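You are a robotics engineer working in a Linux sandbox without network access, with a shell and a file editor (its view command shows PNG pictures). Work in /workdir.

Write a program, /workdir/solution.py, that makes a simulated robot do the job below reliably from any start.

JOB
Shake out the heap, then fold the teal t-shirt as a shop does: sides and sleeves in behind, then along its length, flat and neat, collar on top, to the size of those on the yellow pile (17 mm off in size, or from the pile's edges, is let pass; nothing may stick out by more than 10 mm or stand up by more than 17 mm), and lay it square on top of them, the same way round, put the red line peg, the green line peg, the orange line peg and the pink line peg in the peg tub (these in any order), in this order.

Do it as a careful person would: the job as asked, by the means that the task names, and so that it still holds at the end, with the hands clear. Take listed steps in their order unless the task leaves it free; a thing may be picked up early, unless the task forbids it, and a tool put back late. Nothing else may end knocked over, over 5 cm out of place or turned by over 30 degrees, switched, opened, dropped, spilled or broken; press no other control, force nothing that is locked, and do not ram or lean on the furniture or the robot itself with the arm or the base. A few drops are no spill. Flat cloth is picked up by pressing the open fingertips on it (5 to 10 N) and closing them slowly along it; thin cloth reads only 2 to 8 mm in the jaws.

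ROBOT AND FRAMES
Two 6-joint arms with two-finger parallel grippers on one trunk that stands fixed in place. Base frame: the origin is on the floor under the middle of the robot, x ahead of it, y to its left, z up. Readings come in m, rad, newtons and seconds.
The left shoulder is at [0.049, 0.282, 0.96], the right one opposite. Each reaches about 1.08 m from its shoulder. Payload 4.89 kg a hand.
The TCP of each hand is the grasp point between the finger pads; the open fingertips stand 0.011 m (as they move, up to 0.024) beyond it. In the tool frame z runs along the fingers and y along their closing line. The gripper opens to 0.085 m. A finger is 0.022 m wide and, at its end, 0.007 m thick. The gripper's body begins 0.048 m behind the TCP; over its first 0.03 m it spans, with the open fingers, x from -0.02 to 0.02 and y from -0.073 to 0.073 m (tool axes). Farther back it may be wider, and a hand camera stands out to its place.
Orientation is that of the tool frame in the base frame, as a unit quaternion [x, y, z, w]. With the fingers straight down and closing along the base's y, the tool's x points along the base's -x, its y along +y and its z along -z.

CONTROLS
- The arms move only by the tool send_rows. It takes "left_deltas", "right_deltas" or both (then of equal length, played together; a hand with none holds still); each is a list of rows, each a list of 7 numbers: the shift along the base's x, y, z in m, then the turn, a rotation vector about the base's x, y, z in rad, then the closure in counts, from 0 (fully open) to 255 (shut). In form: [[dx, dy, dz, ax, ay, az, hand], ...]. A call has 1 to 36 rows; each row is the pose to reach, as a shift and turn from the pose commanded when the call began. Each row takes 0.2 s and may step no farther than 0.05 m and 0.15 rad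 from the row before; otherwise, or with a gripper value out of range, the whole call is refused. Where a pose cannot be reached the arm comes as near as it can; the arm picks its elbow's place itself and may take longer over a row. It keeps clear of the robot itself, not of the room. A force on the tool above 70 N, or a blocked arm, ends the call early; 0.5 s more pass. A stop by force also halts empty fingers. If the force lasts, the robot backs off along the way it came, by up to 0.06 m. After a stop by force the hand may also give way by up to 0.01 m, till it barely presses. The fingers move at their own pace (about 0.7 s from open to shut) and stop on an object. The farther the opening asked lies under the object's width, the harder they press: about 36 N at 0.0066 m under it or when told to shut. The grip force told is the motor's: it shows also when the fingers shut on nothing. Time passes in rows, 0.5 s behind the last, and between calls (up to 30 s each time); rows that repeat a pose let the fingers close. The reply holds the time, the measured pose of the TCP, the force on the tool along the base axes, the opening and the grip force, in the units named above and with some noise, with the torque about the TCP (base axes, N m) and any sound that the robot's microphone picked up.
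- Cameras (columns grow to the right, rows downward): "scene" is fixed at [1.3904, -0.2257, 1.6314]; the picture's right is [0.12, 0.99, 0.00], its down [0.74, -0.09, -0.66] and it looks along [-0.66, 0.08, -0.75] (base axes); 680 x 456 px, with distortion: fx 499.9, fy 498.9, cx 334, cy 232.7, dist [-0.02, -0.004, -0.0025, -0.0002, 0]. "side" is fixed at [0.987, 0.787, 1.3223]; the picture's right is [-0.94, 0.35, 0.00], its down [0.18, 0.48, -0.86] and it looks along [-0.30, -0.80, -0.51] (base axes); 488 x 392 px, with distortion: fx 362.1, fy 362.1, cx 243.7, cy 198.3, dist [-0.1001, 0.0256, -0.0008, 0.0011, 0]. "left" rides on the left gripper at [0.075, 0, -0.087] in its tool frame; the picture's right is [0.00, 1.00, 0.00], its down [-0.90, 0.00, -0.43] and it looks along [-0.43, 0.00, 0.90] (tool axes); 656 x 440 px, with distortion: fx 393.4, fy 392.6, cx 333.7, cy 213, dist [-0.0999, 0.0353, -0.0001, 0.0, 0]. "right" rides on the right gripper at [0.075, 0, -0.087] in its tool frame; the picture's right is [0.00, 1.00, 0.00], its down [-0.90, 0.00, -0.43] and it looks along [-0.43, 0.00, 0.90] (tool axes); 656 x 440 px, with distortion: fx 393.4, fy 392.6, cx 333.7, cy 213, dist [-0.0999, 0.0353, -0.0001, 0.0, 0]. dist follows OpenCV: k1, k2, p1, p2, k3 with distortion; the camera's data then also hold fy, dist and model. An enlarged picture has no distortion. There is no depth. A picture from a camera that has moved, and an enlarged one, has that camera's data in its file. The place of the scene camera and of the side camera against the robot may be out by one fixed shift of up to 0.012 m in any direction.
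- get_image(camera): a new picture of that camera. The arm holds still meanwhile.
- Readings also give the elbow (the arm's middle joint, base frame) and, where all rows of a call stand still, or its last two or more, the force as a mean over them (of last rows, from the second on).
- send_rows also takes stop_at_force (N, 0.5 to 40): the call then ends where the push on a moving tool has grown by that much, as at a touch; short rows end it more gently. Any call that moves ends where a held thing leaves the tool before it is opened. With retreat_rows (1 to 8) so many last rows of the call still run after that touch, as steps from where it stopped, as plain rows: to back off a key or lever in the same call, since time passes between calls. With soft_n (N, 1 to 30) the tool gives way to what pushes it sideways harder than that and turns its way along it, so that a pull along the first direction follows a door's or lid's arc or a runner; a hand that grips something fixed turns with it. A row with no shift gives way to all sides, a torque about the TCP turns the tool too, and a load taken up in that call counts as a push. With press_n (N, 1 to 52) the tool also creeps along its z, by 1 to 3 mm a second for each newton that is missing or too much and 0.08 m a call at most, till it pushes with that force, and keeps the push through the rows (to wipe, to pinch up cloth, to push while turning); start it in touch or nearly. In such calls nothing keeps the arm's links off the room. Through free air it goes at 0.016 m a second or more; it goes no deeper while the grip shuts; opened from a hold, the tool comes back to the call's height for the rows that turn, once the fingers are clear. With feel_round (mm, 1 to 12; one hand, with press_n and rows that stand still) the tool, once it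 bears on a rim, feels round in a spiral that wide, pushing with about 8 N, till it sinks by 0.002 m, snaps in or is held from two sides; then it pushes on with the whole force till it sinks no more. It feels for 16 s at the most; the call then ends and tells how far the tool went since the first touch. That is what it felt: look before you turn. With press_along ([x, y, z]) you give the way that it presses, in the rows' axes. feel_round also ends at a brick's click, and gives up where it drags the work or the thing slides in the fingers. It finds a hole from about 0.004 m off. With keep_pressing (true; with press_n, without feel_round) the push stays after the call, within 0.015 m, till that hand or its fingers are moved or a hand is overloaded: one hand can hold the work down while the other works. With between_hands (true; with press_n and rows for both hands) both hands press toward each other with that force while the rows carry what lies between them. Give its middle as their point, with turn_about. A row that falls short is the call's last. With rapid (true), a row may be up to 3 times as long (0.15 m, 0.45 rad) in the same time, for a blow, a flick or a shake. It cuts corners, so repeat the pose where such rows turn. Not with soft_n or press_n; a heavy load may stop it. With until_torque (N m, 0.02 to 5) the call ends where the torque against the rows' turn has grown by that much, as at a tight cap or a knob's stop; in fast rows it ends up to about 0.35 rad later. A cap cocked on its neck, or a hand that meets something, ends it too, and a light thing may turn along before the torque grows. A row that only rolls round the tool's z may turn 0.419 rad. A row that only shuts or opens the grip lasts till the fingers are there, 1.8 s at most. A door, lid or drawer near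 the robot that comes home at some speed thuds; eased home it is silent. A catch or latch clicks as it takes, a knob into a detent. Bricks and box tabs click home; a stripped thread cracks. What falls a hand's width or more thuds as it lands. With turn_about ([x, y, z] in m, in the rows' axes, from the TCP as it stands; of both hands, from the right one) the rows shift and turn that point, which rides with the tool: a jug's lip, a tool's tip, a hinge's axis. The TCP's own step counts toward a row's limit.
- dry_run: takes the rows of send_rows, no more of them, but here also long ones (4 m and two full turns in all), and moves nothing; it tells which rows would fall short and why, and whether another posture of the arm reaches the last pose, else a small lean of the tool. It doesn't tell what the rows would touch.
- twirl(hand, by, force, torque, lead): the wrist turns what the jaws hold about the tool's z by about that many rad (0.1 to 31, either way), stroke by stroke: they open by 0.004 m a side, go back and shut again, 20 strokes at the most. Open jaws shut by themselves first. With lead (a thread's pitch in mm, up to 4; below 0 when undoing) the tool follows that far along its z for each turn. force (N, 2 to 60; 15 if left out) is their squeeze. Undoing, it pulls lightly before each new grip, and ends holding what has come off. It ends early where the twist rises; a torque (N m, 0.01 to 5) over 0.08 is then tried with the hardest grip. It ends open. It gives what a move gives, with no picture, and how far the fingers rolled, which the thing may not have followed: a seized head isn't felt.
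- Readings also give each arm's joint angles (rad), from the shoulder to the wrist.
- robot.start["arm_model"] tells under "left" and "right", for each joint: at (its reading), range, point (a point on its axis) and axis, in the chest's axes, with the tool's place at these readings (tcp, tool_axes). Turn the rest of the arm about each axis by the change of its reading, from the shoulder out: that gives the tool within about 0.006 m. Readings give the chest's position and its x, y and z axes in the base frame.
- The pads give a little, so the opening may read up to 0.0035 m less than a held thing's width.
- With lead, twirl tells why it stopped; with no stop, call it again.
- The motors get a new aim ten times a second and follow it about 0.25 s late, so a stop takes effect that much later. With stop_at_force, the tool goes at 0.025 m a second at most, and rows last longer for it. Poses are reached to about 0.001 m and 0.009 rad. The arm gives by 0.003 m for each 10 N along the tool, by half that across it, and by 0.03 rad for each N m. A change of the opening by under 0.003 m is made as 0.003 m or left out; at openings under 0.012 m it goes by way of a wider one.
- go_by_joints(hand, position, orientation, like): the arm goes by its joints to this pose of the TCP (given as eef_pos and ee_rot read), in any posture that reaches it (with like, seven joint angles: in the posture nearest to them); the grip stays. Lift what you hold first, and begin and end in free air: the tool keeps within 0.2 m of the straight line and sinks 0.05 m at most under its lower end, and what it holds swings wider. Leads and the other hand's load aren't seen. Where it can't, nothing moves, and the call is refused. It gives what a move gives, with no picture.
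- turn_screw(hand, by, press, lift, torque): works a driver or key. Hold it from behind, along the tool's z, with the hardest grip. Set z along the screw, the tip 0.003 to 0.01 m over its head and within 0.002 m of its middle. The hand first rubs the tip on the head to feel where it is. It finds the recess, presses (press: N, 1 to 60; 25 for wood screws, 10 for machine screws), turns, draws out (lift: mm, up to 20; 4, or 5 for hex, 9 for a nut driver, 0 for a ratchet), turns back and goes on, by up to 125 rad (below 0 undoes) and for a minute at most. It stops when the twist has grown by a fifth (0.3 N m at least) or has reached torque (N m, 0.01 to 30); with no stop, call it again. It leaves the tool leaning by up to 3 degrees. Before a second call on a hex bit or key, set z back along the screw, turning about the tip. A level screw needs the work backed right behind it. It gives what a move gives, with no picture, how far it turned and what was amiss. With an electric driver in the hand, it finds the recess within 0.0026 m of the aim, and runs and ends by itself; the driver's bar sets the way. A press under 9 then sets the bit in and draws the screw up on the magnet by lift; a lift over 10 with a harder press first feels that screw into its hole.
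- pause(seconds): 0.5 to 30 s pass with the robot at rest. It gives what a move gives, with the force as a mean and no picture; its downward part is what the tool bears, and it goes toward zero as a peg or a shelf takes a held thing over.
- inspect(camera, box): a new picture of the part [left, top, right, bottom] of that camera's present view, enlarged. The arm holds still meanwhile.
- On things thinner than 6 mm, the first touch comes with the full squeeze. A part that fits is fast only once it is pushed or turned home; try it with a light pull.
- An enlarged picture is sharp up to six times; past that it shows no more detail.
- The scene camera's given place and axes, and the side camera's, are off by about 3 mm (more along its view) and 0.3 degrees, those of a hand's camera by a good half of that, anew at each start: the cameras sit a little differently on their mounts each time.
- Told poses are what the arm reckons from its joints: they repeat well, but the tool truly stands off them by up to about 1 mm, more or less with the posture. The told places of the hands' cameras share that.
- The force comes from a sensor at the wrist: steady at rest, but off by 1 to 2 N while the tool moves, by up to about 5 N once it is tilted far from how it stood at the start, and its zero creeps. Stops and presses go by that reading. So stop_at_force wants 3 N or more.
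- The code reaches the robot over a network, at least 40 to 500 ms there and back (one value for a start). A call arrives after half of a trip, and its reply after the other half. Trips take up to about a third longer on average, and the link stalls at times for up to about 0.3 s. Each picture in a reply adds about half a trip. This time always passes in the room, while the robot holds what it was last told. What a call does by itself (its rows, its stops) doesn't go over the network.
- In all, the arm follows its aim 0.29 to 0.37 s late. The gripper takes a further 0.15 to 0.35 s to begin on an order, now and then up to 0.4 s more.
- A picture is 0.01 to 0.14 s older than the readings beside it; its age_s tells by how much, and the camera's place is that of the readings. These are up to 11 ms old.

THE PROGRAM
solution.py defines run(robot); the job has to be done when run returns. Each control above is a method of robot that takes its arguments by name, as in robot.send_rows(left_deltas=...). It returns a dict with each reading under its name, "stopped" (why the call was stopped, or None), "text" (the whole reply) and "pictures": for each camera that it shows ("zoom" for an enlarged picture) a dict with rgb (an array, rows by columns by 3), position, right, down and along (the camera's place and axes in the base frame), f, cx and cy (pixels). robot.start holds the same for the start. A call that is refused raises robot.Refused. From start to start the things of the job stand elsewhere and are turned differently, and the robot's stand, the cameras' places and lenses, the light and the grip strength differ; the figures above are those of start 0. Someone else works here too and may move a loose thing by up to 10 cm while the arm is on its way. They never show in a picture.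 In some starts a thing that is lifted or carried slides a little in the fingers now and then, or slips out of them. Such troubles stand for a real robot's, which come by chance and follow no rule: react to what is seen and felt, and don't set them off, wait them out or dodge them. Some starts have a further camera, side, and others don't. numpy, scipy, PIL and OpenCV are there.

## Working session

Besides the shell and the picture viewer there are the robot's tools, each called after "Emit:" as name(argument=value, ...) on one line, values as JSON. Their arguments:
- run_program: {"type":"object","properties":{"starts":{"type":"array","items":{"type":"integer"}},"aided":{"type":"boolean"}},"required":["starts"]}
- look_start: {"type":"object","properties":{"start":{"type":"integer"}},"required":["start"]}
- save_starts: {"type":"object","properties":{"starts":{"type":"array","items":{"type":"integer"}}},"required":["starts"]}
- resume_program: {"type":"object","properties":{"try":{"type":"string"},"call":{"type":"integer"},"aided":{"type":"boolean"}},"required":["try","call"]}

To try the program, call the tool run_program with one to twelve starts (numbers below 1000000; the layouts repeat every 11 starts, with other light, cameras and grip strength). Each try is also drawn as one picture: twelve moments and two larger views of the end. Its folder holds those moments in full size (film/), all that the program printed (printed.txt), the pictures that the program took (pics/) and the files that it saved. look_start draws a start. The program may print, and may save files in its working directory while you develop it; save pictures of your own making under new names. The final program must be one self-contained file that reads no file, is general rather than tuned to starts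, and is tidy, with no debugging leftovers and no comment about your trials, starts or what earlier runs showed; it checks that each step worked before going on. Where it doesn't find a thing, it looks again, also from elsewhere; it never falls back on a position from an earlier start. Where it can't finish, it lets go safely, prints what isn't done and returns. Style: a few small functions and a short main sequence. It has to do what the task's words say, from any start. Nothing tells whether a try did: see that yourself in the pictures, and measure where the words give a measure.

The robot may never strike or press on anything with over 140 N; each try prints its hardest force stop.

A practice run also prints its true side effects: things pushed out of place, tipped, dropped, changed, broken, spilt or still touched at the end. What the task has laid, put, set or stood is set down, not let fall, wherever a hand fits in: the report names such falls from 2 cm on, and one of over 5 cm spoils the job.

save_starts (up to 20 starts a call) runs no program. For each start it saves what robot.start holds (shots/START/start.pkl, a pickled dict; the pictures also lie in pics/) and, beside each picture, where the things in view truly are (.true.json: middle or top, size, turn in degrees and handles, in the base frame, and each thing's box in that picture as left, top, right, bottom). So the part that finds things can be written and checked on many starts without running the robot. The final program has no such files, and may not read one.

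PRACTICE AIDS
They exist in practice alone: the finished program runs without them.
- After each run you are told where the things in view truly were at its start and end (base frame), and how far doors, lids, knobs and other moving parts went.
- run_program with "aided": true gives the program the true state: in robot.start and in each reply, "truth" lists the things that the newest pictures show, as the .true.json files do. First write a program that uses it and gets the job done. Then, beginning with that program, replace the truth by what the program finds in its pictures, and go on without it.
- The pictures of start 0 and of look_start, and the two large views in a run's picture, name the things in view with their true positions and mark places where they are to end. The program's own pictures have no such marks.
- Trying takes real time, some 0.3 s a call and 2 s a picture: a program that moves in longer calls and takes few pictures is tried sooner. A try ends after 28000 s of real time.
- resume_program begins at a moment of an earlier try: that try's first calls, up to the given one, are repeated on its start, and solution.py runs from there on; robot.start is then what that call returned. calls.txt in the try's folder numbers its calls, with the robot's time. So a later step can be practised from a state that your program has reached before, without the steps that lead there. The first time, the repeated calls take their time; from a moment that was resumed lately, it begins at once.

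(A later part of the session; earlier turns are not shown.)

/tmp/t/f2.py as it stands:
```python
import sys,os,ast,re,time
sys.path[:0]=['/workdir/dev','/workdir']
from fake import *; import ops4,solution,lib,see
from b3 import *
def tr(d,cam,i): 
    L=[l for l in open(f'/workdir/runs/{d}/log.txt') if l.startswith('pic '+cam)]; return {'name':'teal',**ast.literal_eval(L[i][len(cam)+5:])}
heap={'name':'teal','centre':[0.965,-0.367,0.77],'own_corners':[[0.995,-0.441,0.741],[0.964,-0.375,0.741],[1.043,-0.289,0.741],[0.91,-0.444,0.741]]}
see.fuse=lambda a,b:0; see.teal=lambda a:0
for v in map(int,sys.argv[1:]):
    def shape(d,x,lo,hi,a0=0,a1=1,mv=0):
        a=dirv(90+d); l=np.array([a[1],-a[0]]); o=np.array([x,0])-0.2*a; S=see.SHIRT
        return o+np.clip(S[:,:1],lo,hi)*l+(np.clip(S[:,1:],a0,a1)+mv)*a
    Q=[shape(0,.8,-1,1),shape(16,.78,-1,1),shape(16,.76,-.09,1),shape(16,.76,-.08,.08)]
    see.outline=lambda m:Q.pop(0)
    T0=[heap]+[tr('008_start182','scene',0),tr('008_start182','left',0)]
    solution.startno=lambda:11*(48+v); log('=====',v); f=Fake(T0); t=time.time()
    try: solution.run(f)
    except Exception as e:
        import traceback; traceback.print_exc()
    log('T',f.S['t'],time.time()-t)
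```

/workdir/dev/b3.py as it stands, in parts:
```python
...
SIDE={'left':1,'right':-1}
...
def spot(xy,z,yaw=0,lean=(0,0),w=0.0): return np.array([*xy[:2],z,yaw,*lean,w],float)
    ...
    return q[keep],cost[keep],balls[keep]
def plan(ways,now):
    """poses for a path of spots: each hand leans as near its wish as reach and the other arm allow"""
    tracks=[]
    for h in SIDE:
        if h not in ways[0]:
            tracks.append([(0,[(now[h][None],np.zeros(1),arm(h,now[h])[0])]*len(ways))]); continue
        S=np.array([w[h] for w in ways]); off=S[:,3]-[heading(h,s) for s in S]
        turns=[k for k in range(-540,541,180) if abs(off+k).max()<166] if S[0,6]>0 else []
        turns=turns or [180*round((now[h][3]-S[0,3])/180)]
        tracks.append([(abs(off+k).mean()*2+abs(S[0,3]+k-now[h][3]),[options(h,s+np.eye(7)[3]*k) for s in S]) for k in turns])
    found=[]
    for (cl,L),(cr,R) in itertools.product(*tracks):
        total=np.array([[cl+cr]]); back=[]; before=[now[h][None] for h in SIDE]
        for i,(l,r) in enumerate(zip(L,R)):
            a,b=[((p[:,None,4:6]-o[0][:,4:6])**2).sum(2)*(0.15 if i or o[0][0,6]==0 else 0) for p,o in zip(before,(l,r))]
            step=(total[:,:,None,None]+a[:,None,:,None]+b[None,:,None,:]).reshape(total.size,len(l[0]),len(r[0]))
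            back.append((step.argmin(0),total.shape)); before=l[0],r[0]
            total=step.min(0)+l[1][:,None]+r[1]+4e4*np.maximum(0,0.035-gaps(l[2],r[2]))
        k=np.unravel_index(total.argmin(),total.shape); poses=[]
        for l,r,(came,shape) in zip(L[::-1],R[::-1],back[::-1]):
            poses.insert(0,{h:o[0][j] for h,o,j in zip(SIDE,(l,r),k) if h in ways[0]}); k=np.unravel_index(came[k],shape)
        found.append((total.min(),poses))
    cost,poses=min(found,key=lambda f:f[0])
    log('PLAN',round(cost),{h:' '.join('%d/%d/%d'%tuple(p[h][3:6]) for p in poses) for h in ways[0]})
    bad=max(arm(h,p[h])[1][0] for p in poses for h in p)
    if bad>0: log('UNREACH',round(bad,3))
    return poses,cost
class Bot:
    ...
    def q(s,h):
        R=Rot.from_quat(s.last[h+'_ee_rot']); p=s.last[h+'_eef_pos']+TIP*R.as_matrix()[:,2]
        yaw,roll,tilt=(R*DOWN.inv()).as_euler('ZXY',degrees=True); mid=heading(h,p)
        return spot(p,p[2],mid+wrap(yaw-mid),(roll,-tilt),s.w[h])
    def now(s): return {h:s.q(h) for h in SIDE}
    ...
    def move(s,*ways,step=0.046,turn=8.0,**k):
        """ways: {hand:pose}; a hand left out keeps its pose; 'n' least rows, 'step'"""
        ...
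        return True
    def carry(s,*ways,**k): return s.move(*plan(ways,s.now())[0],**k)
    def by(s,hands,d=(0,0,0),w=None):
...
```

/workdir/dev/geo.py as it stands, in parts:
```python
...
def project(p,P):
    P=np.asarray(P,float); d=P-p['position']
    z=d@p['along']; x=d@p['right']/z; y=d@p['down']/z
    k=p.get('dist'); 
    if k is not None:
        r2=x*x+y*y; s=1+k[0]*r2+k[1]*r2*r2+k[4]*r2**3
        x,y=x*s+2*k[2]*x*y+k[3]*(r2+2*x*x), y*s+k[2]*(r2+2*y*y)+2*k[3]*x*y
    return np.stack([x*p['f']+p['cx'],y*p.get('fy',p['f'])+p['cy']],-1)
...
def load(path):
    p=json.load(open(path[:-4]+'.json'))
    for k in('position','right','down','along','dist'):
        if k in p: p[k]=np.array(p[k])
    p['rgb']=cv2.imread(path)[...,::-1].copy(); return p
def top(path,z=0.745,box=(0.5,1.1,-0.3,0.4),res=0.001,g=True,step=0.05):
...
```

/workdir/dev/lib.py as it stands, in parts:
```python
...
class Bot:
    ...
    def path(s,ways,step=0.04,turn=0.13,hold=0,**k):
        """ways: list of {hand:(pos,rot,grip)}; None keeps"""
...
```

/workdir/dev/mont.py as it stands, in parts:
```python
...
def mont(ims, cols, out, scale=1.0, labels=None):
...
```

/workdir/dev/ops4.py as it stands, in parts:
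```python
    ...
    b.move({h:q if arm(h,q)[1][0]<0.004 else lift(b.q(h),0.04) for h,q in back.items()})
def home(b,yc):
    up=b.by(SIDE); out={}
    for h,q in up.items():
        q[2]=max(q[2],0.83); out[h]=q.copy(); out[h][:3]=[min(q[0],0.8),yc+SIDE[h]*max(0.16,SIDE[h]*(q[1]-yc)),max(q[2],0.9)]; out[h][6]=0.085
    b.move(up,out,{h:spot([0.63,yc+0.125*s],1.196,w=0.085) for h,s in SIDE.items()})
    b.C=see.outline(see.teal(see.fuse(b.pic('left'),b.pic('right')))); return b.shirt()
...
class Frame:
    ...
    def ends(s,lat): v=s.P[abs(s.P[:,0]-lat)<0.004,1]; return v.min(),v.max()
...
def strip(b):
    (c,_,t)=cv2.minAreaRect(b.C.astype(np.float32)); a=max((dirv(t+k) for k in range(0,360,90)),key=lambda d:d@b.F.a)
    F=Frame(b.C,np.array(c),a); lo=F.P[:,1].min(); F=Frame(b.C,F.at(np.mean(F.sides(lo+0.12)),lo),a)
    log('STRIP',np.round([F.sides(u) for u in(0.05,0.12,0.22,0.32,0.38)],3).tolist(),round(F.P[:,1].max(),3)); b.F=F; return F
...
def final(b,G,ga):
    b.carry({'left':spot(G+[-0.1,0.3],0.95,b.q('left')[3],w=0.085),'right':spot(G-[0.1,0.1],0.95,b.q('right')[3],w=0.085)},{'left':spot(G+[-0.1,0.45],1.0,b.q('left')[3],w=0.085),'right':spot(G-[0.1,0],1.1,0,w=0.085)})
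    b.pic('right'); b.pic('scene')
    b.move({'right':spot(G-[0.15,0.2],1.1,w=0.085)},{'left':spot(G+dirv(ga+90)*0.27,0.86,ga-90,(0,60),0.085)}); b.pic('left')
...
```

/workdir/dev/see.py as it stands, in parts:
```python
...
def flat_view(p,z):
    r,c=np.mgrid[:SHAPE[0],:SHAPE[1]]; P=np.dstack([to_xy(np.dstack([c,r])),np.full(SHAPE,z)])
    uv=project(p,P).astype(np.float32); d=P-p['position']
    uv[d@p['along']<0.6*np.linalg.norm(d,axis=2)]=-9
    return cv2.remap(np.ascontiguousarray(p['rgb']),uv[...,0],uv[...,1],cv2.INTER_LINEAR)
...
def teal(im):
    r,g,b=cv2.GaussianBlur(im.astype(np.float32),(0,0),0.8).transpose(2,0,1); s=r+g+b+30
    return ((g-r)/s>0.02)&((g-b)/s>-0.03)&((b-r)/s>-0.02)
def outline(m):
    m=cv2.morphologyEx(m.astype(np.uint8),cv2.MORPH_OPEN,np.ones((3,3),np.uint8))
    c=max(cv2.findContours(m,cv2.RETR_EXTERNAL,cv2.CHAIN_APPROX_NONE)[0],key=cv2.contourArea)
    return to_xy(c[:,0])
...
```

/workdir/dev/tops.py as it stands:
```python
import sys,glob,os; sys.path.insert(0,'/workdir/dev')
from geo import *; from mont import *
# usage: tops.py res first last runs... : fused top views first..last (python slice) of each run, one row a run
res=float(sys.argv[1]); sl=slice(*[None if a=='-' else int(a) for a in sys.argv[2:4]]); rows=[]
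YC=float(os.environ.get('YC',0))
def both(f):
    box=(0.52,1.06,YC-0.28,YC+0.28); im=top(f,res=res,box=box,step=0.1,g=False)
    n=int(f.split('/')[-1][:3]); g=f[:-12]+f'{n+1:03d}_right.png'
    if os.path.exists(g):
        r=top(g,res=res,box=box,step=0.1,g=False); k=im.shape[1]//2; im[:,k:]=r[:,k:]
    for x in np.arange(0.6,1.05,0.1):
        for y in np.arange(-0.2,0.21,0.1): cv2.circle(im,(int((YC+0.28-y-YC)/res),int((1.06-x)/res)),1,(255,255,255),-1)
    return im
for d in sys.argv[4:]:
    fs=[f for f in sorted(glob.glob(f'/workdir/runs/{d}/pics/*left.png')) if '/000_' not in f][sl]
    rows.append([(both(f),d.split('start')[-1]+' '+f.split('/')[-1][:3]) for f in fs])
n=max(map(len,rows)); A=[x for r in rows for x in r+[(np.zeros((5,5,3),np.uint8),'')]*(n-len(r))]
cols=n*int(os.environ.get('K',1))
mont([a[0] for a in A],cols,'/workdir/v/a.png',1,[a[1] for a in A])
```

```bash
cd /workdir; python3 - <<'E'
s=open('dev/ops4.py').read()
i=s.index("def home"); j=s.index("    b.C=see")
s=s[:i]+'''def home(b,yc):
    up={h:spot(q,max(q[2],0.83),q[3],w=q[6]) for h,q in b.now().items()}
    out={h:spot([min(q[0],0.8),yc+SIDE[h]*max(0.16,SIDE[h]*(q[1]-yc))],max(q[2],0.9),q[3],w=0.085) for h,q in up.items()}
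    b.move(*plan([up,out],b.now(),False)[0],{h:spot([0.63,yc+0.125*s],1.196,w=0.085) for h,s in SIDE.items()})
'''+s[j:]
s=s.replace("b.carry({'left':spot(G+[-0.1,0.3]","b.carry({'left':spot(G+[-0.1,0.3]")
open('dev/ops4.py','w').write(s)
s=open('dev/b3.py').read()
s=s.replace("def plan(ways,now):","def plan(ways,now,free=True):").replace("if S[0,6]>0 else []","if S[0,6]>0 and free else []").replace("b.move(*plan(ways,s.now())[0],**k)","").replace("s.move(*plan(ways,s.now())[0],**k)","s.move(*plan(ways,s.now(),False)[0],**k)")
open('dev/b3.py','w').write(s)
E
cd /tmp/t; rm -f log.txt; python3 f2.py 0 1 2 3 4 5 8 9 10 11; grep -E '^(=====|UNREACH|CLOSE|Trace|.*Error)' log.txt | cut -c1-330 | tr '\n' ' '
```

```text
===== 0 ===== 1 ===== 2 ===== 3 ===== 4 ===== 5 ===== 8 ===== 9 ===== 10 ===== 11 
```

Emit:
run_program(starts=[534,545,556,567,578,589,600,611,622,633,644,655], aided=true)

```text
start 534: the program ran to its end; ended at 147 s after 55 calls; force stops 0; side effects: none; picture: runs/011_start534/film.png
truly, at the start (base frame, m): teal t-shirt middle [0.965, -0.367, 0.772], its own corners (two of the hem, then the upper outer ends) [[0.995, -0.441, 0.741], [0.964, -0.375, 0.741], [1.043, -0.289, 0.741], [0.91, -0.444, 0.741]], the middle of its top edge [0.96, -0.281, 0.745], 20% lying open; red line peg middle [0.857, 0.489, 0.748], turned 74.0 degrees; tub top [0.905, 0.35, 0.752], turned -90.0 degrees; green line peg middle [0.807, 0.325, 0.756], turned 175.0 degrees; orange line peg middle [0.743, 0.479, 0.748], turned 9.0 degrees; pink line peg middle [0.707, 0.3, 0.756], turned 1.0 degrees; cream laundry board middle [0.83, 0.35, 0.744], turned -90.0 degrees; peg tub middle [0.905, 0.35, 0.77], turned -90.0 degrees
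truly, at the end (base frame, m): teal t-shirt middle [0.702, -0.417, 0.796], its own corners (two of the hem, then the upper outer ends) [[0.759, -0.33, 0.797], [0.801, -0.498, 0.778], [0.791, -0.42, 0.783], [0.76, -0.374, 0.783]], the middle of its top edge [0.814, -0.405, 0.783], 30% lying open; red line peg middle [0.857, 0.489, 0.748], turned 74.0 degrees; tub top [0.905, 0.35, 0.752], turned -90.0 degrees; green line peg middle [0.807, 0.325, 0.756], turned 175.0 degrees; orange line peg middle [0.743, 0.479, 0.748], turned 9.0 degrees; pink line peg middle [0.707, 0.3, 0.756], turned 1.0 degrees; folded yellow t-shirt middle [0.706, -0.416, 0.771], turned -82.0 degrees; folded yellow t-shirt middle [0.713, -0.421, 0.75], turned -85.0 degrees

start 545: the program ran to its end; ended at 132 s after 54 calls; force stops 0; side effects: none; picture: runs/011_start545/film.png
truly, at the start (base frame, m): teal t-shirt middle [0.965, -0.367, 0.772], its own corners (two of the hem, then the upper outer ends) [[0.995, -0.441, 0.741], [0.964, -0.375, 0.741], [1.043, -0.289, 0.741], [0.91, -0.444, 0.741]], the middle of its top edge [0.96, -0.281, 0.745], 20% lying open; red line peg middle [0.857, 0.489, 0.748], turned 74.0 degrees; tub top [0.905, 0.35, 0.752], turned -90.0 degrees; green line peg middle [0.807, 0.325, 0.756], turned 175.0 degrees; orange line peg middle [0.743, 0.479, 0.748], turned 9.0 degrees; pink line peg middle [0.707, 0.3, 0.756], turned 1.0 degrees; cream laundry board middle [0.83, 0.35, 0.744], turned -90.0 degrees; folded yellow t-shirt middle [0.706, -0.416, 0.771], turned -82.0 degrees
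truly, at the end (base frame, m): teal t-shirt middle [0.71, -0.418, 0.798], its own corners (two of the hem, then the upper outer ends) [[0.724, -0.318, 0.776], [0.756, -0.438, 0.789], [0.777, -0.425, 0.789], [0.739, -0.338, 0.785]], the middle of its top edge [0.842, -0.43, 0.783], 34% lying open; red line peg middle [0.857, 0.489, 0.748], turned 74.0 degrees; tub top [0.905, 0.35, 0.752], turned -90.0 degrees; green line peg middle [0.807, 0.325, 0.756], turned 175.0 degrees; orange line peg middle [0.743, 0.479, 0.748], turned 9.0 degrees; pink line peg middle [0.707, 0.3, 0.756], turned 1.0 degrees; folded yellow t-shirt middle [0.706, -0.416, 0.771], turned -82.0 degrees; folded yellow t-shirt middle [0.713, -0.421, 0.75], turned -85.0 degrees

start 556: the program ran to its end; ended at 134 s after 54 calls; force stops 0; side effects: none; picture: runs/011_start556/film.png
truly, at the start (base frame, m): teal t-shirt middle [0.965, -0.367, 0.772], its own corners (two of the hem, then the upper outer ends) [[0.995, -0.441, 0.741], [0.964, -0.375, 0.741], [1.043, -0.289, 0.741], [0.91, -0.444, 0.741]], the middle of its top edge [0.96, -0.281, 0.745], 20% lying open; red line peg middle [0.857, 0.489, 0.748], turned 74.0 degrees; tub top [0.905, 0.35, 0.752], turned -90.0 degrees; green line peg middle [0.807, 0.325, 0.756], turned 175.0 degrees; orange line peg middle [0.743, 0.479, 0.748], turned 9.0 degrees; pink line peg middle [0.707, 0.3, 0.756], turned 1.0 degrees; cream laundry board middle [0.83, 0.35, 0.744], turned -90.0 degrees; folded yellow t-shirt middle [0.706, -0.416, 0.771], turned -82.0 degrees; peg tub middle [0.905, 0.35, 0.77], turned -90.0 degrees; folded yellow t-shirt middle [0.713, -0.421, 0.75], turned -85.0 degrees
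truly, at the end (base frame, m): teal t-shirt middle [0.698, -0.424, 0.797], its own corners (two of the hem, then the upper outer ends) [[0.76, -0.393, 0.787], [0.778, -0.428, 0.783], [0.786, -0.449, 0.789], [0.756, -0.379, 0.791]], the middle of its top edge [0.813, -0.413, 0.783], 29% lying open; red line peg middle [0.857, 0.489, 0.748], turned 74.0 degrees; tub top [0.905, 0.35, 0.752], turned -90.0 degrees; green line peg middle [0.807, 0.325, 0.756], turned 175.0 degrees; orange line peg middle [0.743, 0.479, 0.748], turned 9.0 degrees; pink line peg middle [0.707, 0.3, 0.756], turned 1.0 degrees; folded yellow t-shirt middle [0.706, -0.416, 0.771], turned -82.0 degrees; folded yellow t-shirt middle [0.713, -0.421, 0.75], turned -85.0 degrees

start 567: the program ran to its end; ended at 129 s after 54 calls; force stops 0; side effects: none; picture: runs/011_start567/film.png
truly, at the start (base frame, m): teal t-shirt middle [0.965, -0.367, 0.772], its own corners (two of the hem, then the upper outer ends) [[0.995, -0.441, 0.741], [0.964, -0.375, 0.741], [1.043, -0.289, 0.741], [0.91, -0.444, 0.741]], the middle of its top edge [0.96, -0.281, 0.745], 20% lying open; red line peg middle [0.857, 0.489, 0.748], turned 74.0 degrees; tub top [0.905, 0.35, 0.752], turned -90.0 degrees; green line peg middle [0.807, 0.325, 0.756], turned 175.0 degrees; orange line peg middle [0.743, 0.479, 0.748], turned 9.0 degrees; pink line peg middle [0.707, 0.3, 0.756], turned 1.0 degrees; cream laundry board middle [0.83, 0.35, 0.744], turned -90.0 degrees; peg tub middle [0.905, 0.35, 0.77], turned -90.0 degrees
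truly, at the end (base frame, m): teal t-shirt middle [0.706, -0.422, 0.799], its own corners (two of the hem, then the upper outer ends) [[0.722, -0.375, 0.796], [0.793, -0.49, 0.787], [0.783, -0.455, 0.783], [0.75, -0.356, 0.784]], the middle of its top edge [0.825, -0.409, 0.805], 31% lying open; red line peg middle [0.857, 0.489, 0.748], turned 74.0 degrees; tub top [0.905, 0.35, 0.752], turned -90.0 degrees; green line peg middle [0.807, 0.325, 0.756], turned 175.0 degrees; orange line peg middle [0.743, 0.479, 0.748], turned 9.0 degrees; pink line peg middle [0.707, 0.3, 0.756], turned 1.0 degrees; folded yellow t-shirt middle [0.706, -0.416, 0.771], turned -82.0 degrees; folded yellow t-shirt middle [0.713, -0.421, 0.75], turned -85.0 degrees

start 578: the program ran to its end; ended at 131 s after 55 calls; force stops 0; side effects: none; picture: runs/011_start578/film.png
truly, at the start (base frame, m): teal t-shirt middle [0.965, -0.367, 0.772], its own corners (two of the hem, then the upper outer ends) [[0.995, -0.441, 0.741], [0.964, -0.375, 0.741], [1.043, -0.289, 0.741], [0.91, -0.444, 0.741]], the middle of its top edge [0.96, -0.281, 0.745], 20% lying open; red line peg middle [0.857, 0.489, 0.748], turned 74.0 degrees; tub top [0.905, 0.35, 0.752], turned -90.0 degrees; green line peg middle [0.807, 0.325, 0.756], turned 175.0 degrees; orange line peg middle [0.743, 0.479, 0.748], turned 9.0 degrees; pink line peg middle [0.707, 0.3, 0.756], turned 1.0 degrees; cream laundry board middle [0.83, 0.35, 0.744], turned -90.0 degrees; folded yellow t-shirt middle [0.706, -0.416, 0.771], turned -82.0 degrees; folded yellow t-shirt middle [0.713, -0.421, 0.75], turned -85.0 degrees; peg tub middle [0.905, 0.35, 0.77], turned -90.0 degrees
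truly, at the end (base frame, m): teal t-shirt middle [0.699, -0.421, 0.795], its own corners (two of the hem, then the upper outer ends) [[0.768, -0.364, 0.787], [0.798, -0.486, 0.783], [0.766, -0.401, 0.788], [0.769, -0.392, 0.792]], the middle of its top edge [0.812, -0.417, 0.783], 30% lying open; red line peg middle [0.857, 0.489, 0.748], turned 74.0 degrees; tub top [0.905, 0.35, 0.752], turned -90.0 degrees; green line peg middle [0.807, 0.325, 0.756], turned 175.0 degrees; orange line peg middle [0.743, 0.479, 0.748], turned 9.0 degrees; pink line peg middle [0.707, 0.3, 0.756], turned 1.0 degrees; folded yellow t-shirt middle [0.706, -0.416, 0.771], turned -82.0 degrees; folded yellow t-shirt middle [0.713, -0.421, 0.75], turned -85.0 degrees

start 589: the program ran to its end; ended at 145 s after 56 calls; force stops 0; side effects: none; picture: runs/011_start589/film.png
truly, at the start (base frame, m): teal t-shirt middle [0.965, -0.367, 0.772], its own corners (two of the hem, then the upper outer ends) [[0.995, -0.441, 0.741], [0.964, -0.375, 0.741], [1.043, -0.289, 0.741], [0.91, -0.444, 0.741]], the middle of its top edge [0.96, -0.281, 0.745], 20% lying open; red line peg middle [0.857, 0.489, 0.748], turned 74.0 degrees; tub top [0.905, 0.35, 0.752], turned -90.0 degrees; green line peg middle [0.807, 0.325, 0.756], turned 175.0 degrees; orange line peg middle [0.743, 0.479, 0.748], turned 9.0 degrees; pink line peg middle [0.707, 0.3, 0.756], turned 1.0 degrees; folded yellow t-shirt middle [0.706, -0.416, 0.771], turned -82.0 degrees; folded yellow t-shirt middle [0.713, -0.421, 0.75], turned -85.0 degrees
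truly, at the end (base frame, m): teal t-shirt middle [0.701, -0.42, 0.797], its own corners (two of the hem, then the upper outer ends) [[0.734, -0.317, 0.78], [0.792, -0.5, 0.786], [0.795, -0.437, 0.783], [0.746, -0.403, 0.797]], the middle of its top edge [0.813, -0.408, 0.783], 31% lying open; red line peg middle [0.857, 0.489, 0.748], turned 74.0 degrees; tub top [0.905, 0.35, 0.752], turned -90.0 degrees; green line peg middle [0.807, 0.325, 0.756], turned 175.0 degrees; orange line peg middle [0.743, 0.479, 0.748], turned 9.0 degrees; pink line peg middle [0.707, 0.3, 0.756], turned 1.0 degrees; folded yellow t-shirt middle [0.706, -0.416, 0.771], turned -82.0 degrees; folded yellow t-shirt middle [0.713, -0.421, 0.75], turned -85.0 degrees

start 600: the program ran to its end; ended at 130 s after 54 calls; force stops 0; side effects: none; picture: runs/011_start600/film.png
truly, at the start (base frame, m): teal t-shirt middle [0.965, -0.367, 0.772], its own corners (two of the hem, then the upper outer ends) [[0.995, -0.441, 0.741], [0.964, -0.375, 0.741], [1.043, -0.289, 0.741], [0.91, -0.444, 0.741]], the middle of its top edge [0.96, -0.281, 0.745], 20% lying open; red line peg middle [0.857, 0.489, 0.748], turned 74.0 degrees; tub top [0.905, 0.35, 0.752], turned -90.0 degrees; green line peg middle [0.807, 0.325, 0.756], turned 175.0 degrees; orange line peg middle [0.743, 0.479, 0.748], turned 9.0 degrees; pink line peg middle [0.707, 0.3, 0.756], turned 1.0 degrees
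truly, at the end (base frame, m): teal t-shirt middle [0.702, -0.423, 0.797], its own corners (two of the hem, then the upper outer ends) [[0.737, -0.404, 0.786], [0.782, -0.46, 0.783], [0.787, -0.427, 0.783], [0.755, -0.372, 0.782]], the middle of its top edge [0.828, -0.44, 0.787], 31% lying open; red line peg middle [0.857, 0.489, 0.748], turned 74.0 degrees; tub top [0.905, 0.35, 0.752], turned -90.0 degrees; green line peg middle [0.807, 0.325, 0.756], turned 175.0 degrees; orange line peg middle [0.743, 0.479, 0.748], turned 9.0 degrees; pink line peg middle [0.707, 0.3, 0.756], turned 1.0 degrees; folded yellow t-shirt middle [0.706, -0.416, 0.771], turned -82.0 degrees; folded yellow t-shirt middle [0.713, -0.421, 0.75], turned -85.0 degrees

start 611: the program ran to its end; ended at 135 s after 55 calls; force stops 0; side effects: none; picture: runs/011_start611/film.png
truly, at the start (base frame, m): teal t-shirt middle [0.965, -0.367, 0.772], its own corners (two of the hem, then the upper outer ends) [[0.995, -0.441, 0.741], [0.964, -0.375, 0.741], [1.043, -0.289, 0.741], [0.91, -0.444, 0.741]], the middle of its top edge [0.96, -0.281, 0.745], 20% lying open; red line peg middle [0.857, 0.489, 0.748], turned 74.0 degrees; tub top [0.905, 0.35, 0.752], turned -90.0 degrees; green line peg middle [0.807, 0.325, 0.756], turned 175.0 degrees; orange line peg middle [0.743, 0.479, 0.748], turned 9.0 degrees; pink line peg middle [0.707, 0.3, 0.756], turned 1.0 degrees; folded yellow t-shirt middle [0.706, -0.416, 0.771], turned -82.0 degrees; folded yellow t-shirt middle [0.713, -0.421, 0.75], turned -85.0 degrees; cream laundry board middle [0.83, 0.35, 0.744], turned -90.0 degrees
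truly, at the end (base frame, m): teal t-shirt middle [0.698, -0.425, 0.797], its own corners (two of the hem, then the upper outer ends) [[0.756, -0.366, 0.786], [0.801, -0.487, 0.783], [0.789, -0.405, 0.784], [0.717, -0.366, 0.795]], the middle of its top edge [0.807, -0.426, 0.786], 27% lying open; red line peg middle [0.857, 0.489, 0.748], turned 74.0 degrees; tub top [0.905, 0.35, 0.752], turned -90.0 degrees; green line peg middle [0.807, 0.325, 0.756], turned 175.0 degrees; orange line peg middle [0.743, 0.479, 0.748], turned 9.0 degrees; pink line peg middle [0.707, 0.3, 0.756], turned 1.0 degrees; folded yellow t-shirt middle [0.706, -0.416, 0.771], turned -82.0 degrees; folded yellow t-shirt middle [0.713, -0.421, 0.75], turned -85.0 degrees

start 622: the program ran to its end; ended at 132 s after 55 calls; force stops 0; side effects: none; picture: runs/011_start622/film.png
truly, at the start (base frame, m): teal t-shirt middle [0.965, -0.367, 0.772], its own corners (two of the hem, then the upper outer ends) [[0.995, -0.441, 0.741], [0.964, -0.375, 0.741], [1.043, -0.289, 0.741], [0.91, -0.444, 0.741]], the middle of its top edge [0.96, -0.281, 0.745], 20% lying open; red line peg middle [0.857, 0.489, 0.748], turned 74.0 degrees; tub top [0.905, 0.35, 0.752], turned -90.0 degrees; green line peg middle [0.807, 0.325, 0.756], turned 175.0 degrees; orange line peg middle [0.743, 0.479, 0.748], turned 9.0 degrees; pink line peg middle [0.707, 0.3, 0.756], turned 1.0 degrees; folded yellow t-shirt middle [0.706, -0.416, 0.771], turned -82.0 degrees; folded yellow t-shirt middle [0.713, -0.421, 0.75], turned -85.0 degrees; cream laundry board middle [0.83, 0.35, 0.744], turned -90.0 degrees
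truly, at the end (base frame, m): teal t-shirt middle [0.704, -0.42, 0.798], its own corners (two of the hem, then the upper outer ends) [[0.761, -0.357, 0.793], [0.781, -0.484, 0.783], [0.79, -0.406, 0.784], [0.742, -0.371, 0.79]], the middle of its top edge [0.816, -0.412, 0.783], 29% lying open; red line peg middle [0.857, 0.489, 0.748], turned 74.0 degrees; tub top [0.905, 0.35, 0.752], turned -90.0 degrees; green line peg middle [0.807, 0.325, 0.756], turned 175.0 degrees; orange line peg middle [0.743, 0.479, 0.748], turned 9.0 degrees; pink line peg middle [0.707, 0.3, 0.756], turned 1.0 degrees; folded yellow t-shirt middle [0.706, -0.416, 0.771], turned -82.0 degrees; folded yellow t-shirt middle [0.713, -0.421, 0.75], turned -85.0 degrees

start 633: the program ran to its end; ended at 139 s after 54 calls; force stops 0; side effects: none; picture: runs/011_start633/film.png
truly, at the start (base frame, m): teal t-shirt middle [0.965, -0.367, 0.772], its own corners (two of the hem, then the upper outer ends) [[0.995, -0.441, 0.741], [0.964, -0.375, 0.741], [1.043, -0.289, 0.741], [0.91, -0.444, 0.741]], the middle of its top edge [0.96, -0.281, 0.745], 20% lying open; red line peg middle [0.857, 0.489, 0.748], turned 74.0 degrees; tub top [0.905, 0.35, 0.752], turned -90.0 degrees; green line peg middle [0.807, 0.325, 0.756], turned 175.0 degrees; orange line peg middle [0.743, 0.479, 0.748], turned 9.0 degrees; pink line peg middle [0.707, 0.3, 0.756], turned 1.0 degrees; folded yellow t-shirt middle [0.706, -0.416, 0.771], turned -82.0 degrees; folded yellow t-shirt middle [0.713, -0.421, 0.75], turned -85.0 degrees; cream laundry board middle [0.83, 0.35, 0.744], turned -90.0 degrees
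truly, at the end (base frame, m): teal t-shirt middle [0.695, -0.413, 0.796], its own corners (two of the hem, then the upper outer ends) [[0.736, -0.372, 0.786], [0.727, -0.394, 0.785], [0.781, -0.418, 0.782], [0.732, -0.349, 0.788]], the middle of its top edge [0.828, -0.406, 0.803], 32% lying open; red line peg middle [0.857, 0.489, 0.748], turned 74.0 degrees; tub top [0.905, 0.35, 0.752], turned -90.0 degrees; green line peg middle [0.807, 0.325, 0.756], turned 175.0 degrees; orange line peg middle [0.743, 0.479, 0.748], turned 9.0 degrees; pink line peg middle [0.707, 0.3, 0.756], turned 1.0 degrees; folded yellow t-shirt middle [0.706, -0.416, 0.771], turned -82.0 degrees; folded yellow t-shirt middle [0.713, -0.421, 0.75], turned -85.0 degrees

start 644: the program ran to its end; ended at 137 s after 55 calls; force stops 0; side effects: none; picture: runs/011_start644/film.png
truly, at the start (base frame, m): teal t-shirt middle [0.965, -0.367, 0.772], its own corners (two of the hem, then the upper outer ends) [[0.995, -0.441, 0.741], [0.964, -0.375, 0.741], [1.043, -0.289, 0.741], [0.91, -0.444, 0.741]], the middle of its top edge [0.96, -0.281, 0.745], 20% lying open; red line peg middle [0.857, 0.489, 0.748], turned 74.0 degrees; tub top [0.905, 0.35, 0.752], turned -90.0 degrees; green line peg middle [0.807, 0.325, 0.756], turned 175.0 degrees; orange line peg middle [0.743, 0.479, 0.748], turned 9.0 degrees; pink line peg middle [0.707, 0.3, 0.756], turned 1.0 degrees; cream laundry board middle [0.83, 0.35, 0.744], turned -90.0 degrees; peg tub middle [0.905, 0.35, 0.77], turned -90.0 degrees; folded yellow t-shirt middle [0.706, -0.416, 0.771], turned -82.0 degrees; folded yellow t-shirt middle [0.713, -0.421, 0.75], turned -85.0 degrees
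truly, at the end (base frame, m): teal t-shirt middle [0.693, -0.415, 0.798], its own corners (two of the hem, then the upper outer ends) [[0.754, -0.379, 0.784], [0.764, -0.46, 0.786], [0.762, -0.381, 0.789], [0.748, -0.415, 0.81]], the middle of its top edge [0.809, -0.401, 0.783], 27% lying open; red line peg middle [0.857, 0.489, 0.748], turned 74.0 degrees; tub top [0.905, 0.35, 0.752], turned -90.0 degrees; green line peg middle [0.807, 0.325, 0.756], turned 175.0 degrees; orange line peg middle [0.743, 0.479, 0.748], turned 9.0 degrees; pink line peg middle [0.707, 0.3, 0.756], turned 1.0 degrees; folded yellow t-shirt middle [0.706, -0.416, 0.771], turned -82.0 degrees; folded yellow t-shirt middle [0.713, -0.421, 0.75], turned -85.0 degrees

start 655: the program ran to its end; ended at 152 s after 54 calls; force stops 0; side effects: none; picture: runs/011_start655/film.png
truly, at the start (base frame, m): teal t-shirt middle [0.965, -0.367, 0.772], its own corners (two of the hem, then the upper outer ends) [[0.995, -0.441, 0.741], [0.964, -0.375, 0.741], [1.043, -0.289, 0.741], [0.91, -0.444, 0.741]], the middle of its top edge [0.96, -0.281, 0.745], 20% lying open; red line peg middle [0.857, 0.489, 0.748], turned 74.0 degrees; tub top [0.905, 0.35, 0.752], turned -90.0 degrees; green line peg middle [0.807, 0.325, 0.756], turned 175.0 degrees; orange line peg middle [0.743, 0.479, 0.748], turned 9.0 degrees; pink line peg middle [0.707, 0.3, 0.756], turned 1.0 degrees; folded yellow t-shirt middle [0.706, -0.416, 0.771], turned -82.0 degrees
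truly, at the end (base frame, m): teal t-shirt middle [0.7, -0.409, 0.8], its own corners (two of the hem, then the upper outer ends) [[0.732, -0.343, 0.784], [0.784, -0.44, 0.783], [0.768, -0.401, 0.785], [0.733, -0.322, 0.79]], the middle of its top edge [0.837, -0.406, 0.784], 30% lying open; red line peg middle [0.857, 0.489, 0.748], turned 74.0 degrees; tub top [0.905, 0.35, 0.752], turned -90.0 degrees; green line peg middle [0.807, 0.325, 0.756], turned 175.0 degrees; orange line peg middle [0.743, 0.479, 0.748], turned 9.0 degrees; pink line peg middle [0.707, 0.3, 0.756], turned 1.0 degrees; folded yellow t-shirt middle [0.706, -0.416, 0.771], turned -82.0 degrees; folded yellow t-shirt middle [0.713, -0.421, 0.75], turned -85.0 degrees
```

```bash
cd /workdir; rm -f v/a.png; cat > dev/ends.py <<'E'
import sys,glob,ast; sys.path.insert(0,'/workdir/dev')
from geo import *; from mont import *
import see
A=[]; G=np.array([0.706,-0.416]); t=np.radians(8); u=np.array([np.cos(t),np.sin(t)]); v=np.array([-u[1],u[0]])
for d in sys.argv[1:]:
    D=f'/workdir/runs/{d}/'; r=sorted(glob.glob(D+'pics/*right.png'))[-1]; l=sorted(glob.glob(D+'pics/*left.png'))[-1]; n=d.split('start')[-1]
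    res=0.001; im=top(r,0.797,(G[0]-0.15,G[0]+0.15,G[1]-0.14,G[1]+0.14),res,False)
    px=lambda P:np.round([[(G[1]+0.14-p[1])/res,(G[0]+0.15-p[0])/res] for p in P]).astype(np.int32)
    cv2.polylines(im,[px([G+u*a*0.1145+v*b*0.0945 for a,b in((1,1),(1,-1),(-1,-1),(-1,1))])],True,(255,255,255),1)
    p=load(l); c=project(p,[*(G+v*0.03),0.8]); side=cv2.getRectSubPix(p['rgb'][...,::-1].copy(),(420,130),(float(c[0]),float(c[1])))[::-1,::-1]
    A.append((np.vstack([im[:300,:280],cv2.resize(side,(280,87),interpolation=cv2.INTER_AREA)]),n))
    C=see.outline(see.teal(see.flat_view(load(r),0.797)))-G; a,b=C@u,C@v
    S=ast.literal_eval([x for x in open(D+'log.txt') if x.startswith('pic')][-1].split(' ',2)[2])
    print(n,'size %.0f x %.0f'%(np.ptp(b)*1e3,np.ptp(a)*1e3),'edges far %+.0f near %+.0f left %+.0f right %+.0f'%(a.max()*1e3-114.5,-a.min()*1e3-114.5,b.max()*1e3-94.5,-b.min()*1e3-94.5),'top',round((S['top_z']-0.782)*1e3))
mont([a[0] for a in A],6,'/workdir/v/a.png',1,[a[1] for a in A])
E
python3 dev/ends.py $(ls runs | grep ^011)
```

```text
534 size 231 x 228 edges far -2 near +1 left +18 right +25 top 47
545 size 237 x 235 edges far +14 near -7 left +24 right +24 top 54
556 size 209 x 223 edges far -8 near +2 left +5 right +15 top 42
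567 size 205 x 248 edges far +16 near +3 left -0 right +17 top 48
578 size 230 x 228 edges far -4 near +3 left +19 right +22 top 38
589 size 238 x 226 edges far -8 near +4 left +19 right +30 top 43
600 size 230 x 236 edges far +3 near +5 left +14 right +27 top 51
611 size 207 x 226 edges far -4 near +2 left -9 right +26 top 41
622 size 205 x 232 edges far -0 near +4 left +3 right +13 top 42
633 size 213 x 247 edges far +11 near +7 left +13 right +11 top 54
644 size 197 x 223 edges far -12 near +6 left +9 right -0 top 47
655 size 235 x 232 edges far +9 near -6 left +25 right +21 top 56
```

View /workdir/v/a.png

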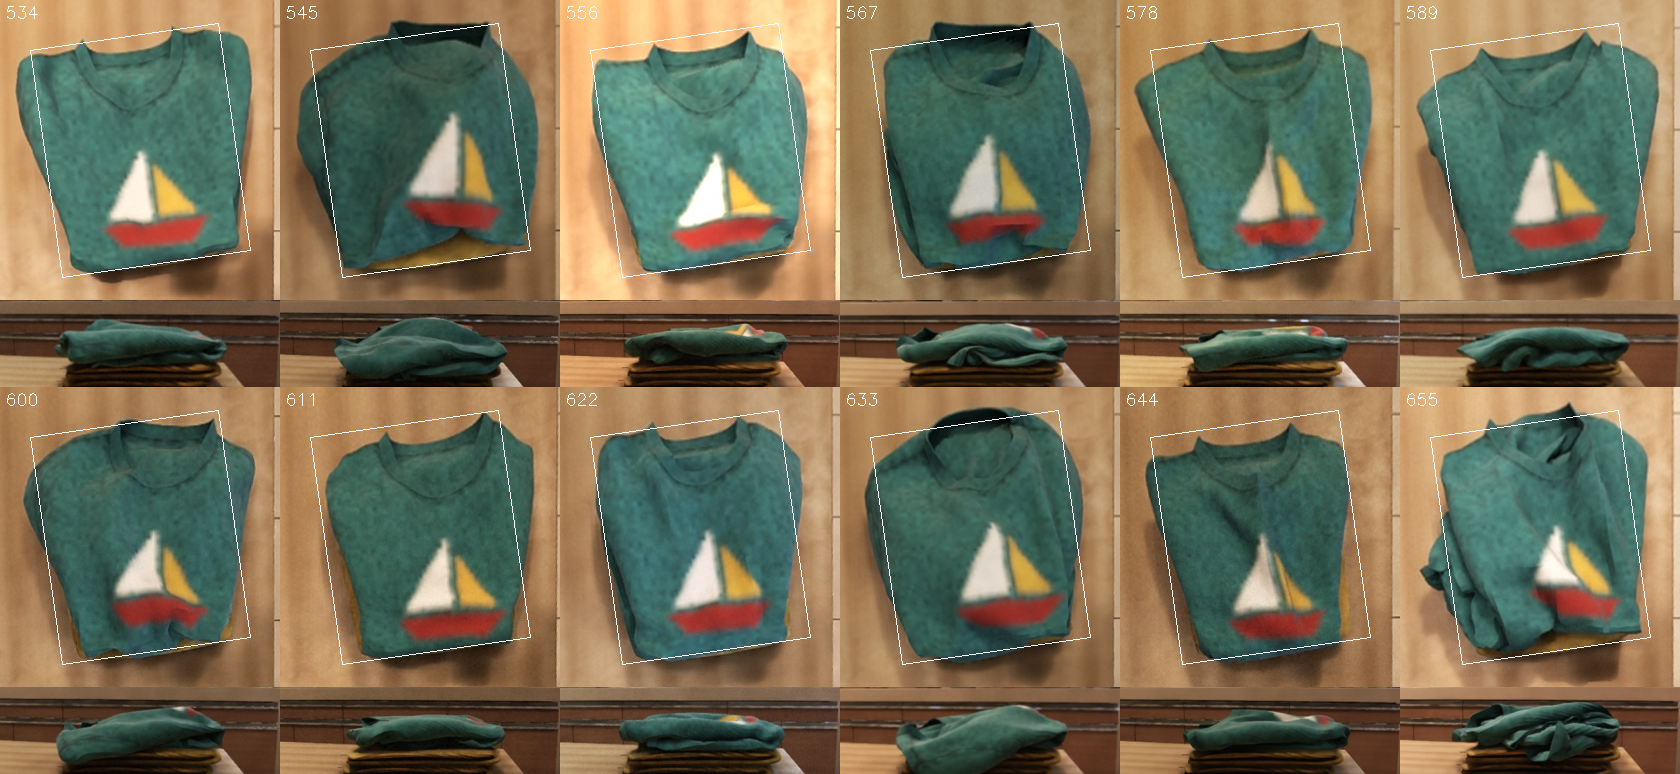

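```bash
cd /workdir
rm -f v/a.png; for d in runs/011*; do echo ${d##*start} $(grep -E '^pic left' $d/log.txt | sed -E "s/.*'top_z': 0\.([0-9]+).*'lies_open': 0([0-9.]+).*/\1\/\2/" | tail -n +2| head -3 | tr '\n' ' ') $(grep -A1 '^PINCH' $d/log.txt | grep w= | sed -E 's/.*w=0\.00([0-9]+).*w=0\.00([0-9]+).*/\1,\2/' | tail -3) $(grep -A2 '^PINCH' $d/log.txt | tail -1 | sed -E 's/.*w=0\.00([0-9]+) F=(\[[^]]*\]).*w=0\.00([0-9]+) F=(\[[^]]*\]).*/hang \1,\3 \2/') $(grep STRIP $d/log.txt | python3 -c "
import sys,ast
l=sys.stdin.read()[6:]; a,L=l.rsplit(' ',1); print([round((y-x)*1e3) for x,y in ast.literal_eval(a)],L.strip())"); done; K=3 python3 dev/tops.py 0.0028 1 4 $(ls runs | grep ^011)
```

```text
534 763/.91 764/.67 772/.46 36,40 43,36 76,56 hang 63,43 [-0.2, 0.5, -0.8] [178, 172, 153, 154, 148] 0.429
545 767/.85 773/.62 78/.51 25,39 28,59 39,36 hang 36,31 [0.5, -0.3, 0.0] [201, 194, 183, 169, 161] 0.432
556 765/.92 765/.66 775/.43 32,44 44,48 60,39 hang 48,37 [0.5, -0.6, -0.5] [182, 172, 143, 129, 125] 0.428
567 766/.91 771/.65 785/.43 19,52 22,37 44,48 hang 41,33 [-0.2, 0.3, 0.3] [168, 164, 143, 140, 128] 0.436
578 764/.9 764/.66 772/.45 44,48 32,60 56,64 hang 48,44 [-0.4, -0.5, -1.8] [176, 164, 143, 144, 146] 0.427
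589 763/.93 763/.67 772/.46 36,36 32,40 51,51 hang 40,47 [0.3, -0.2, -0.2] [166, 166, 153, 158, 157] 0.427
600 765/.9 762/.65 78/.41 36,31 29,31 41,43 hang 36,43 [-0.3, -0.4, -0.5] [182, 162, 135, 126, 117] 0.434
611 767/.92 761/.65 775/.44 40,40 56,43 68,77 hang 53,65 [-0.6, -0.7, -0.7] [166, 180, 140, 139, 132] 0.433
622 765/.92 761/.66 773/.44 40,32 44,44 61,63 hang 53,44 [0.6, -0.3, -0.7] [158, 156, 144, 156, 170] 0.431
633 778/.76 778/.6 783/.42 24,28 21,32 53,35 hang 32,35 [0.6, -0.1, 1.0] [198, 182, 137, 126, 116] 0.41
644 768/.89 764/.64 776/.42 52,72 40,48 76,68 hang 64,64 [-0.9, 0.2, -0.7] [169, 160, 128, 131, 133] 0.419
655 765/.89 785/.63 79/.45 20,40 20,32 20,35 hang 20,35 [-0.5, 0.7, 0.0] [174, 176, 161, 146, 134] 0.434
```

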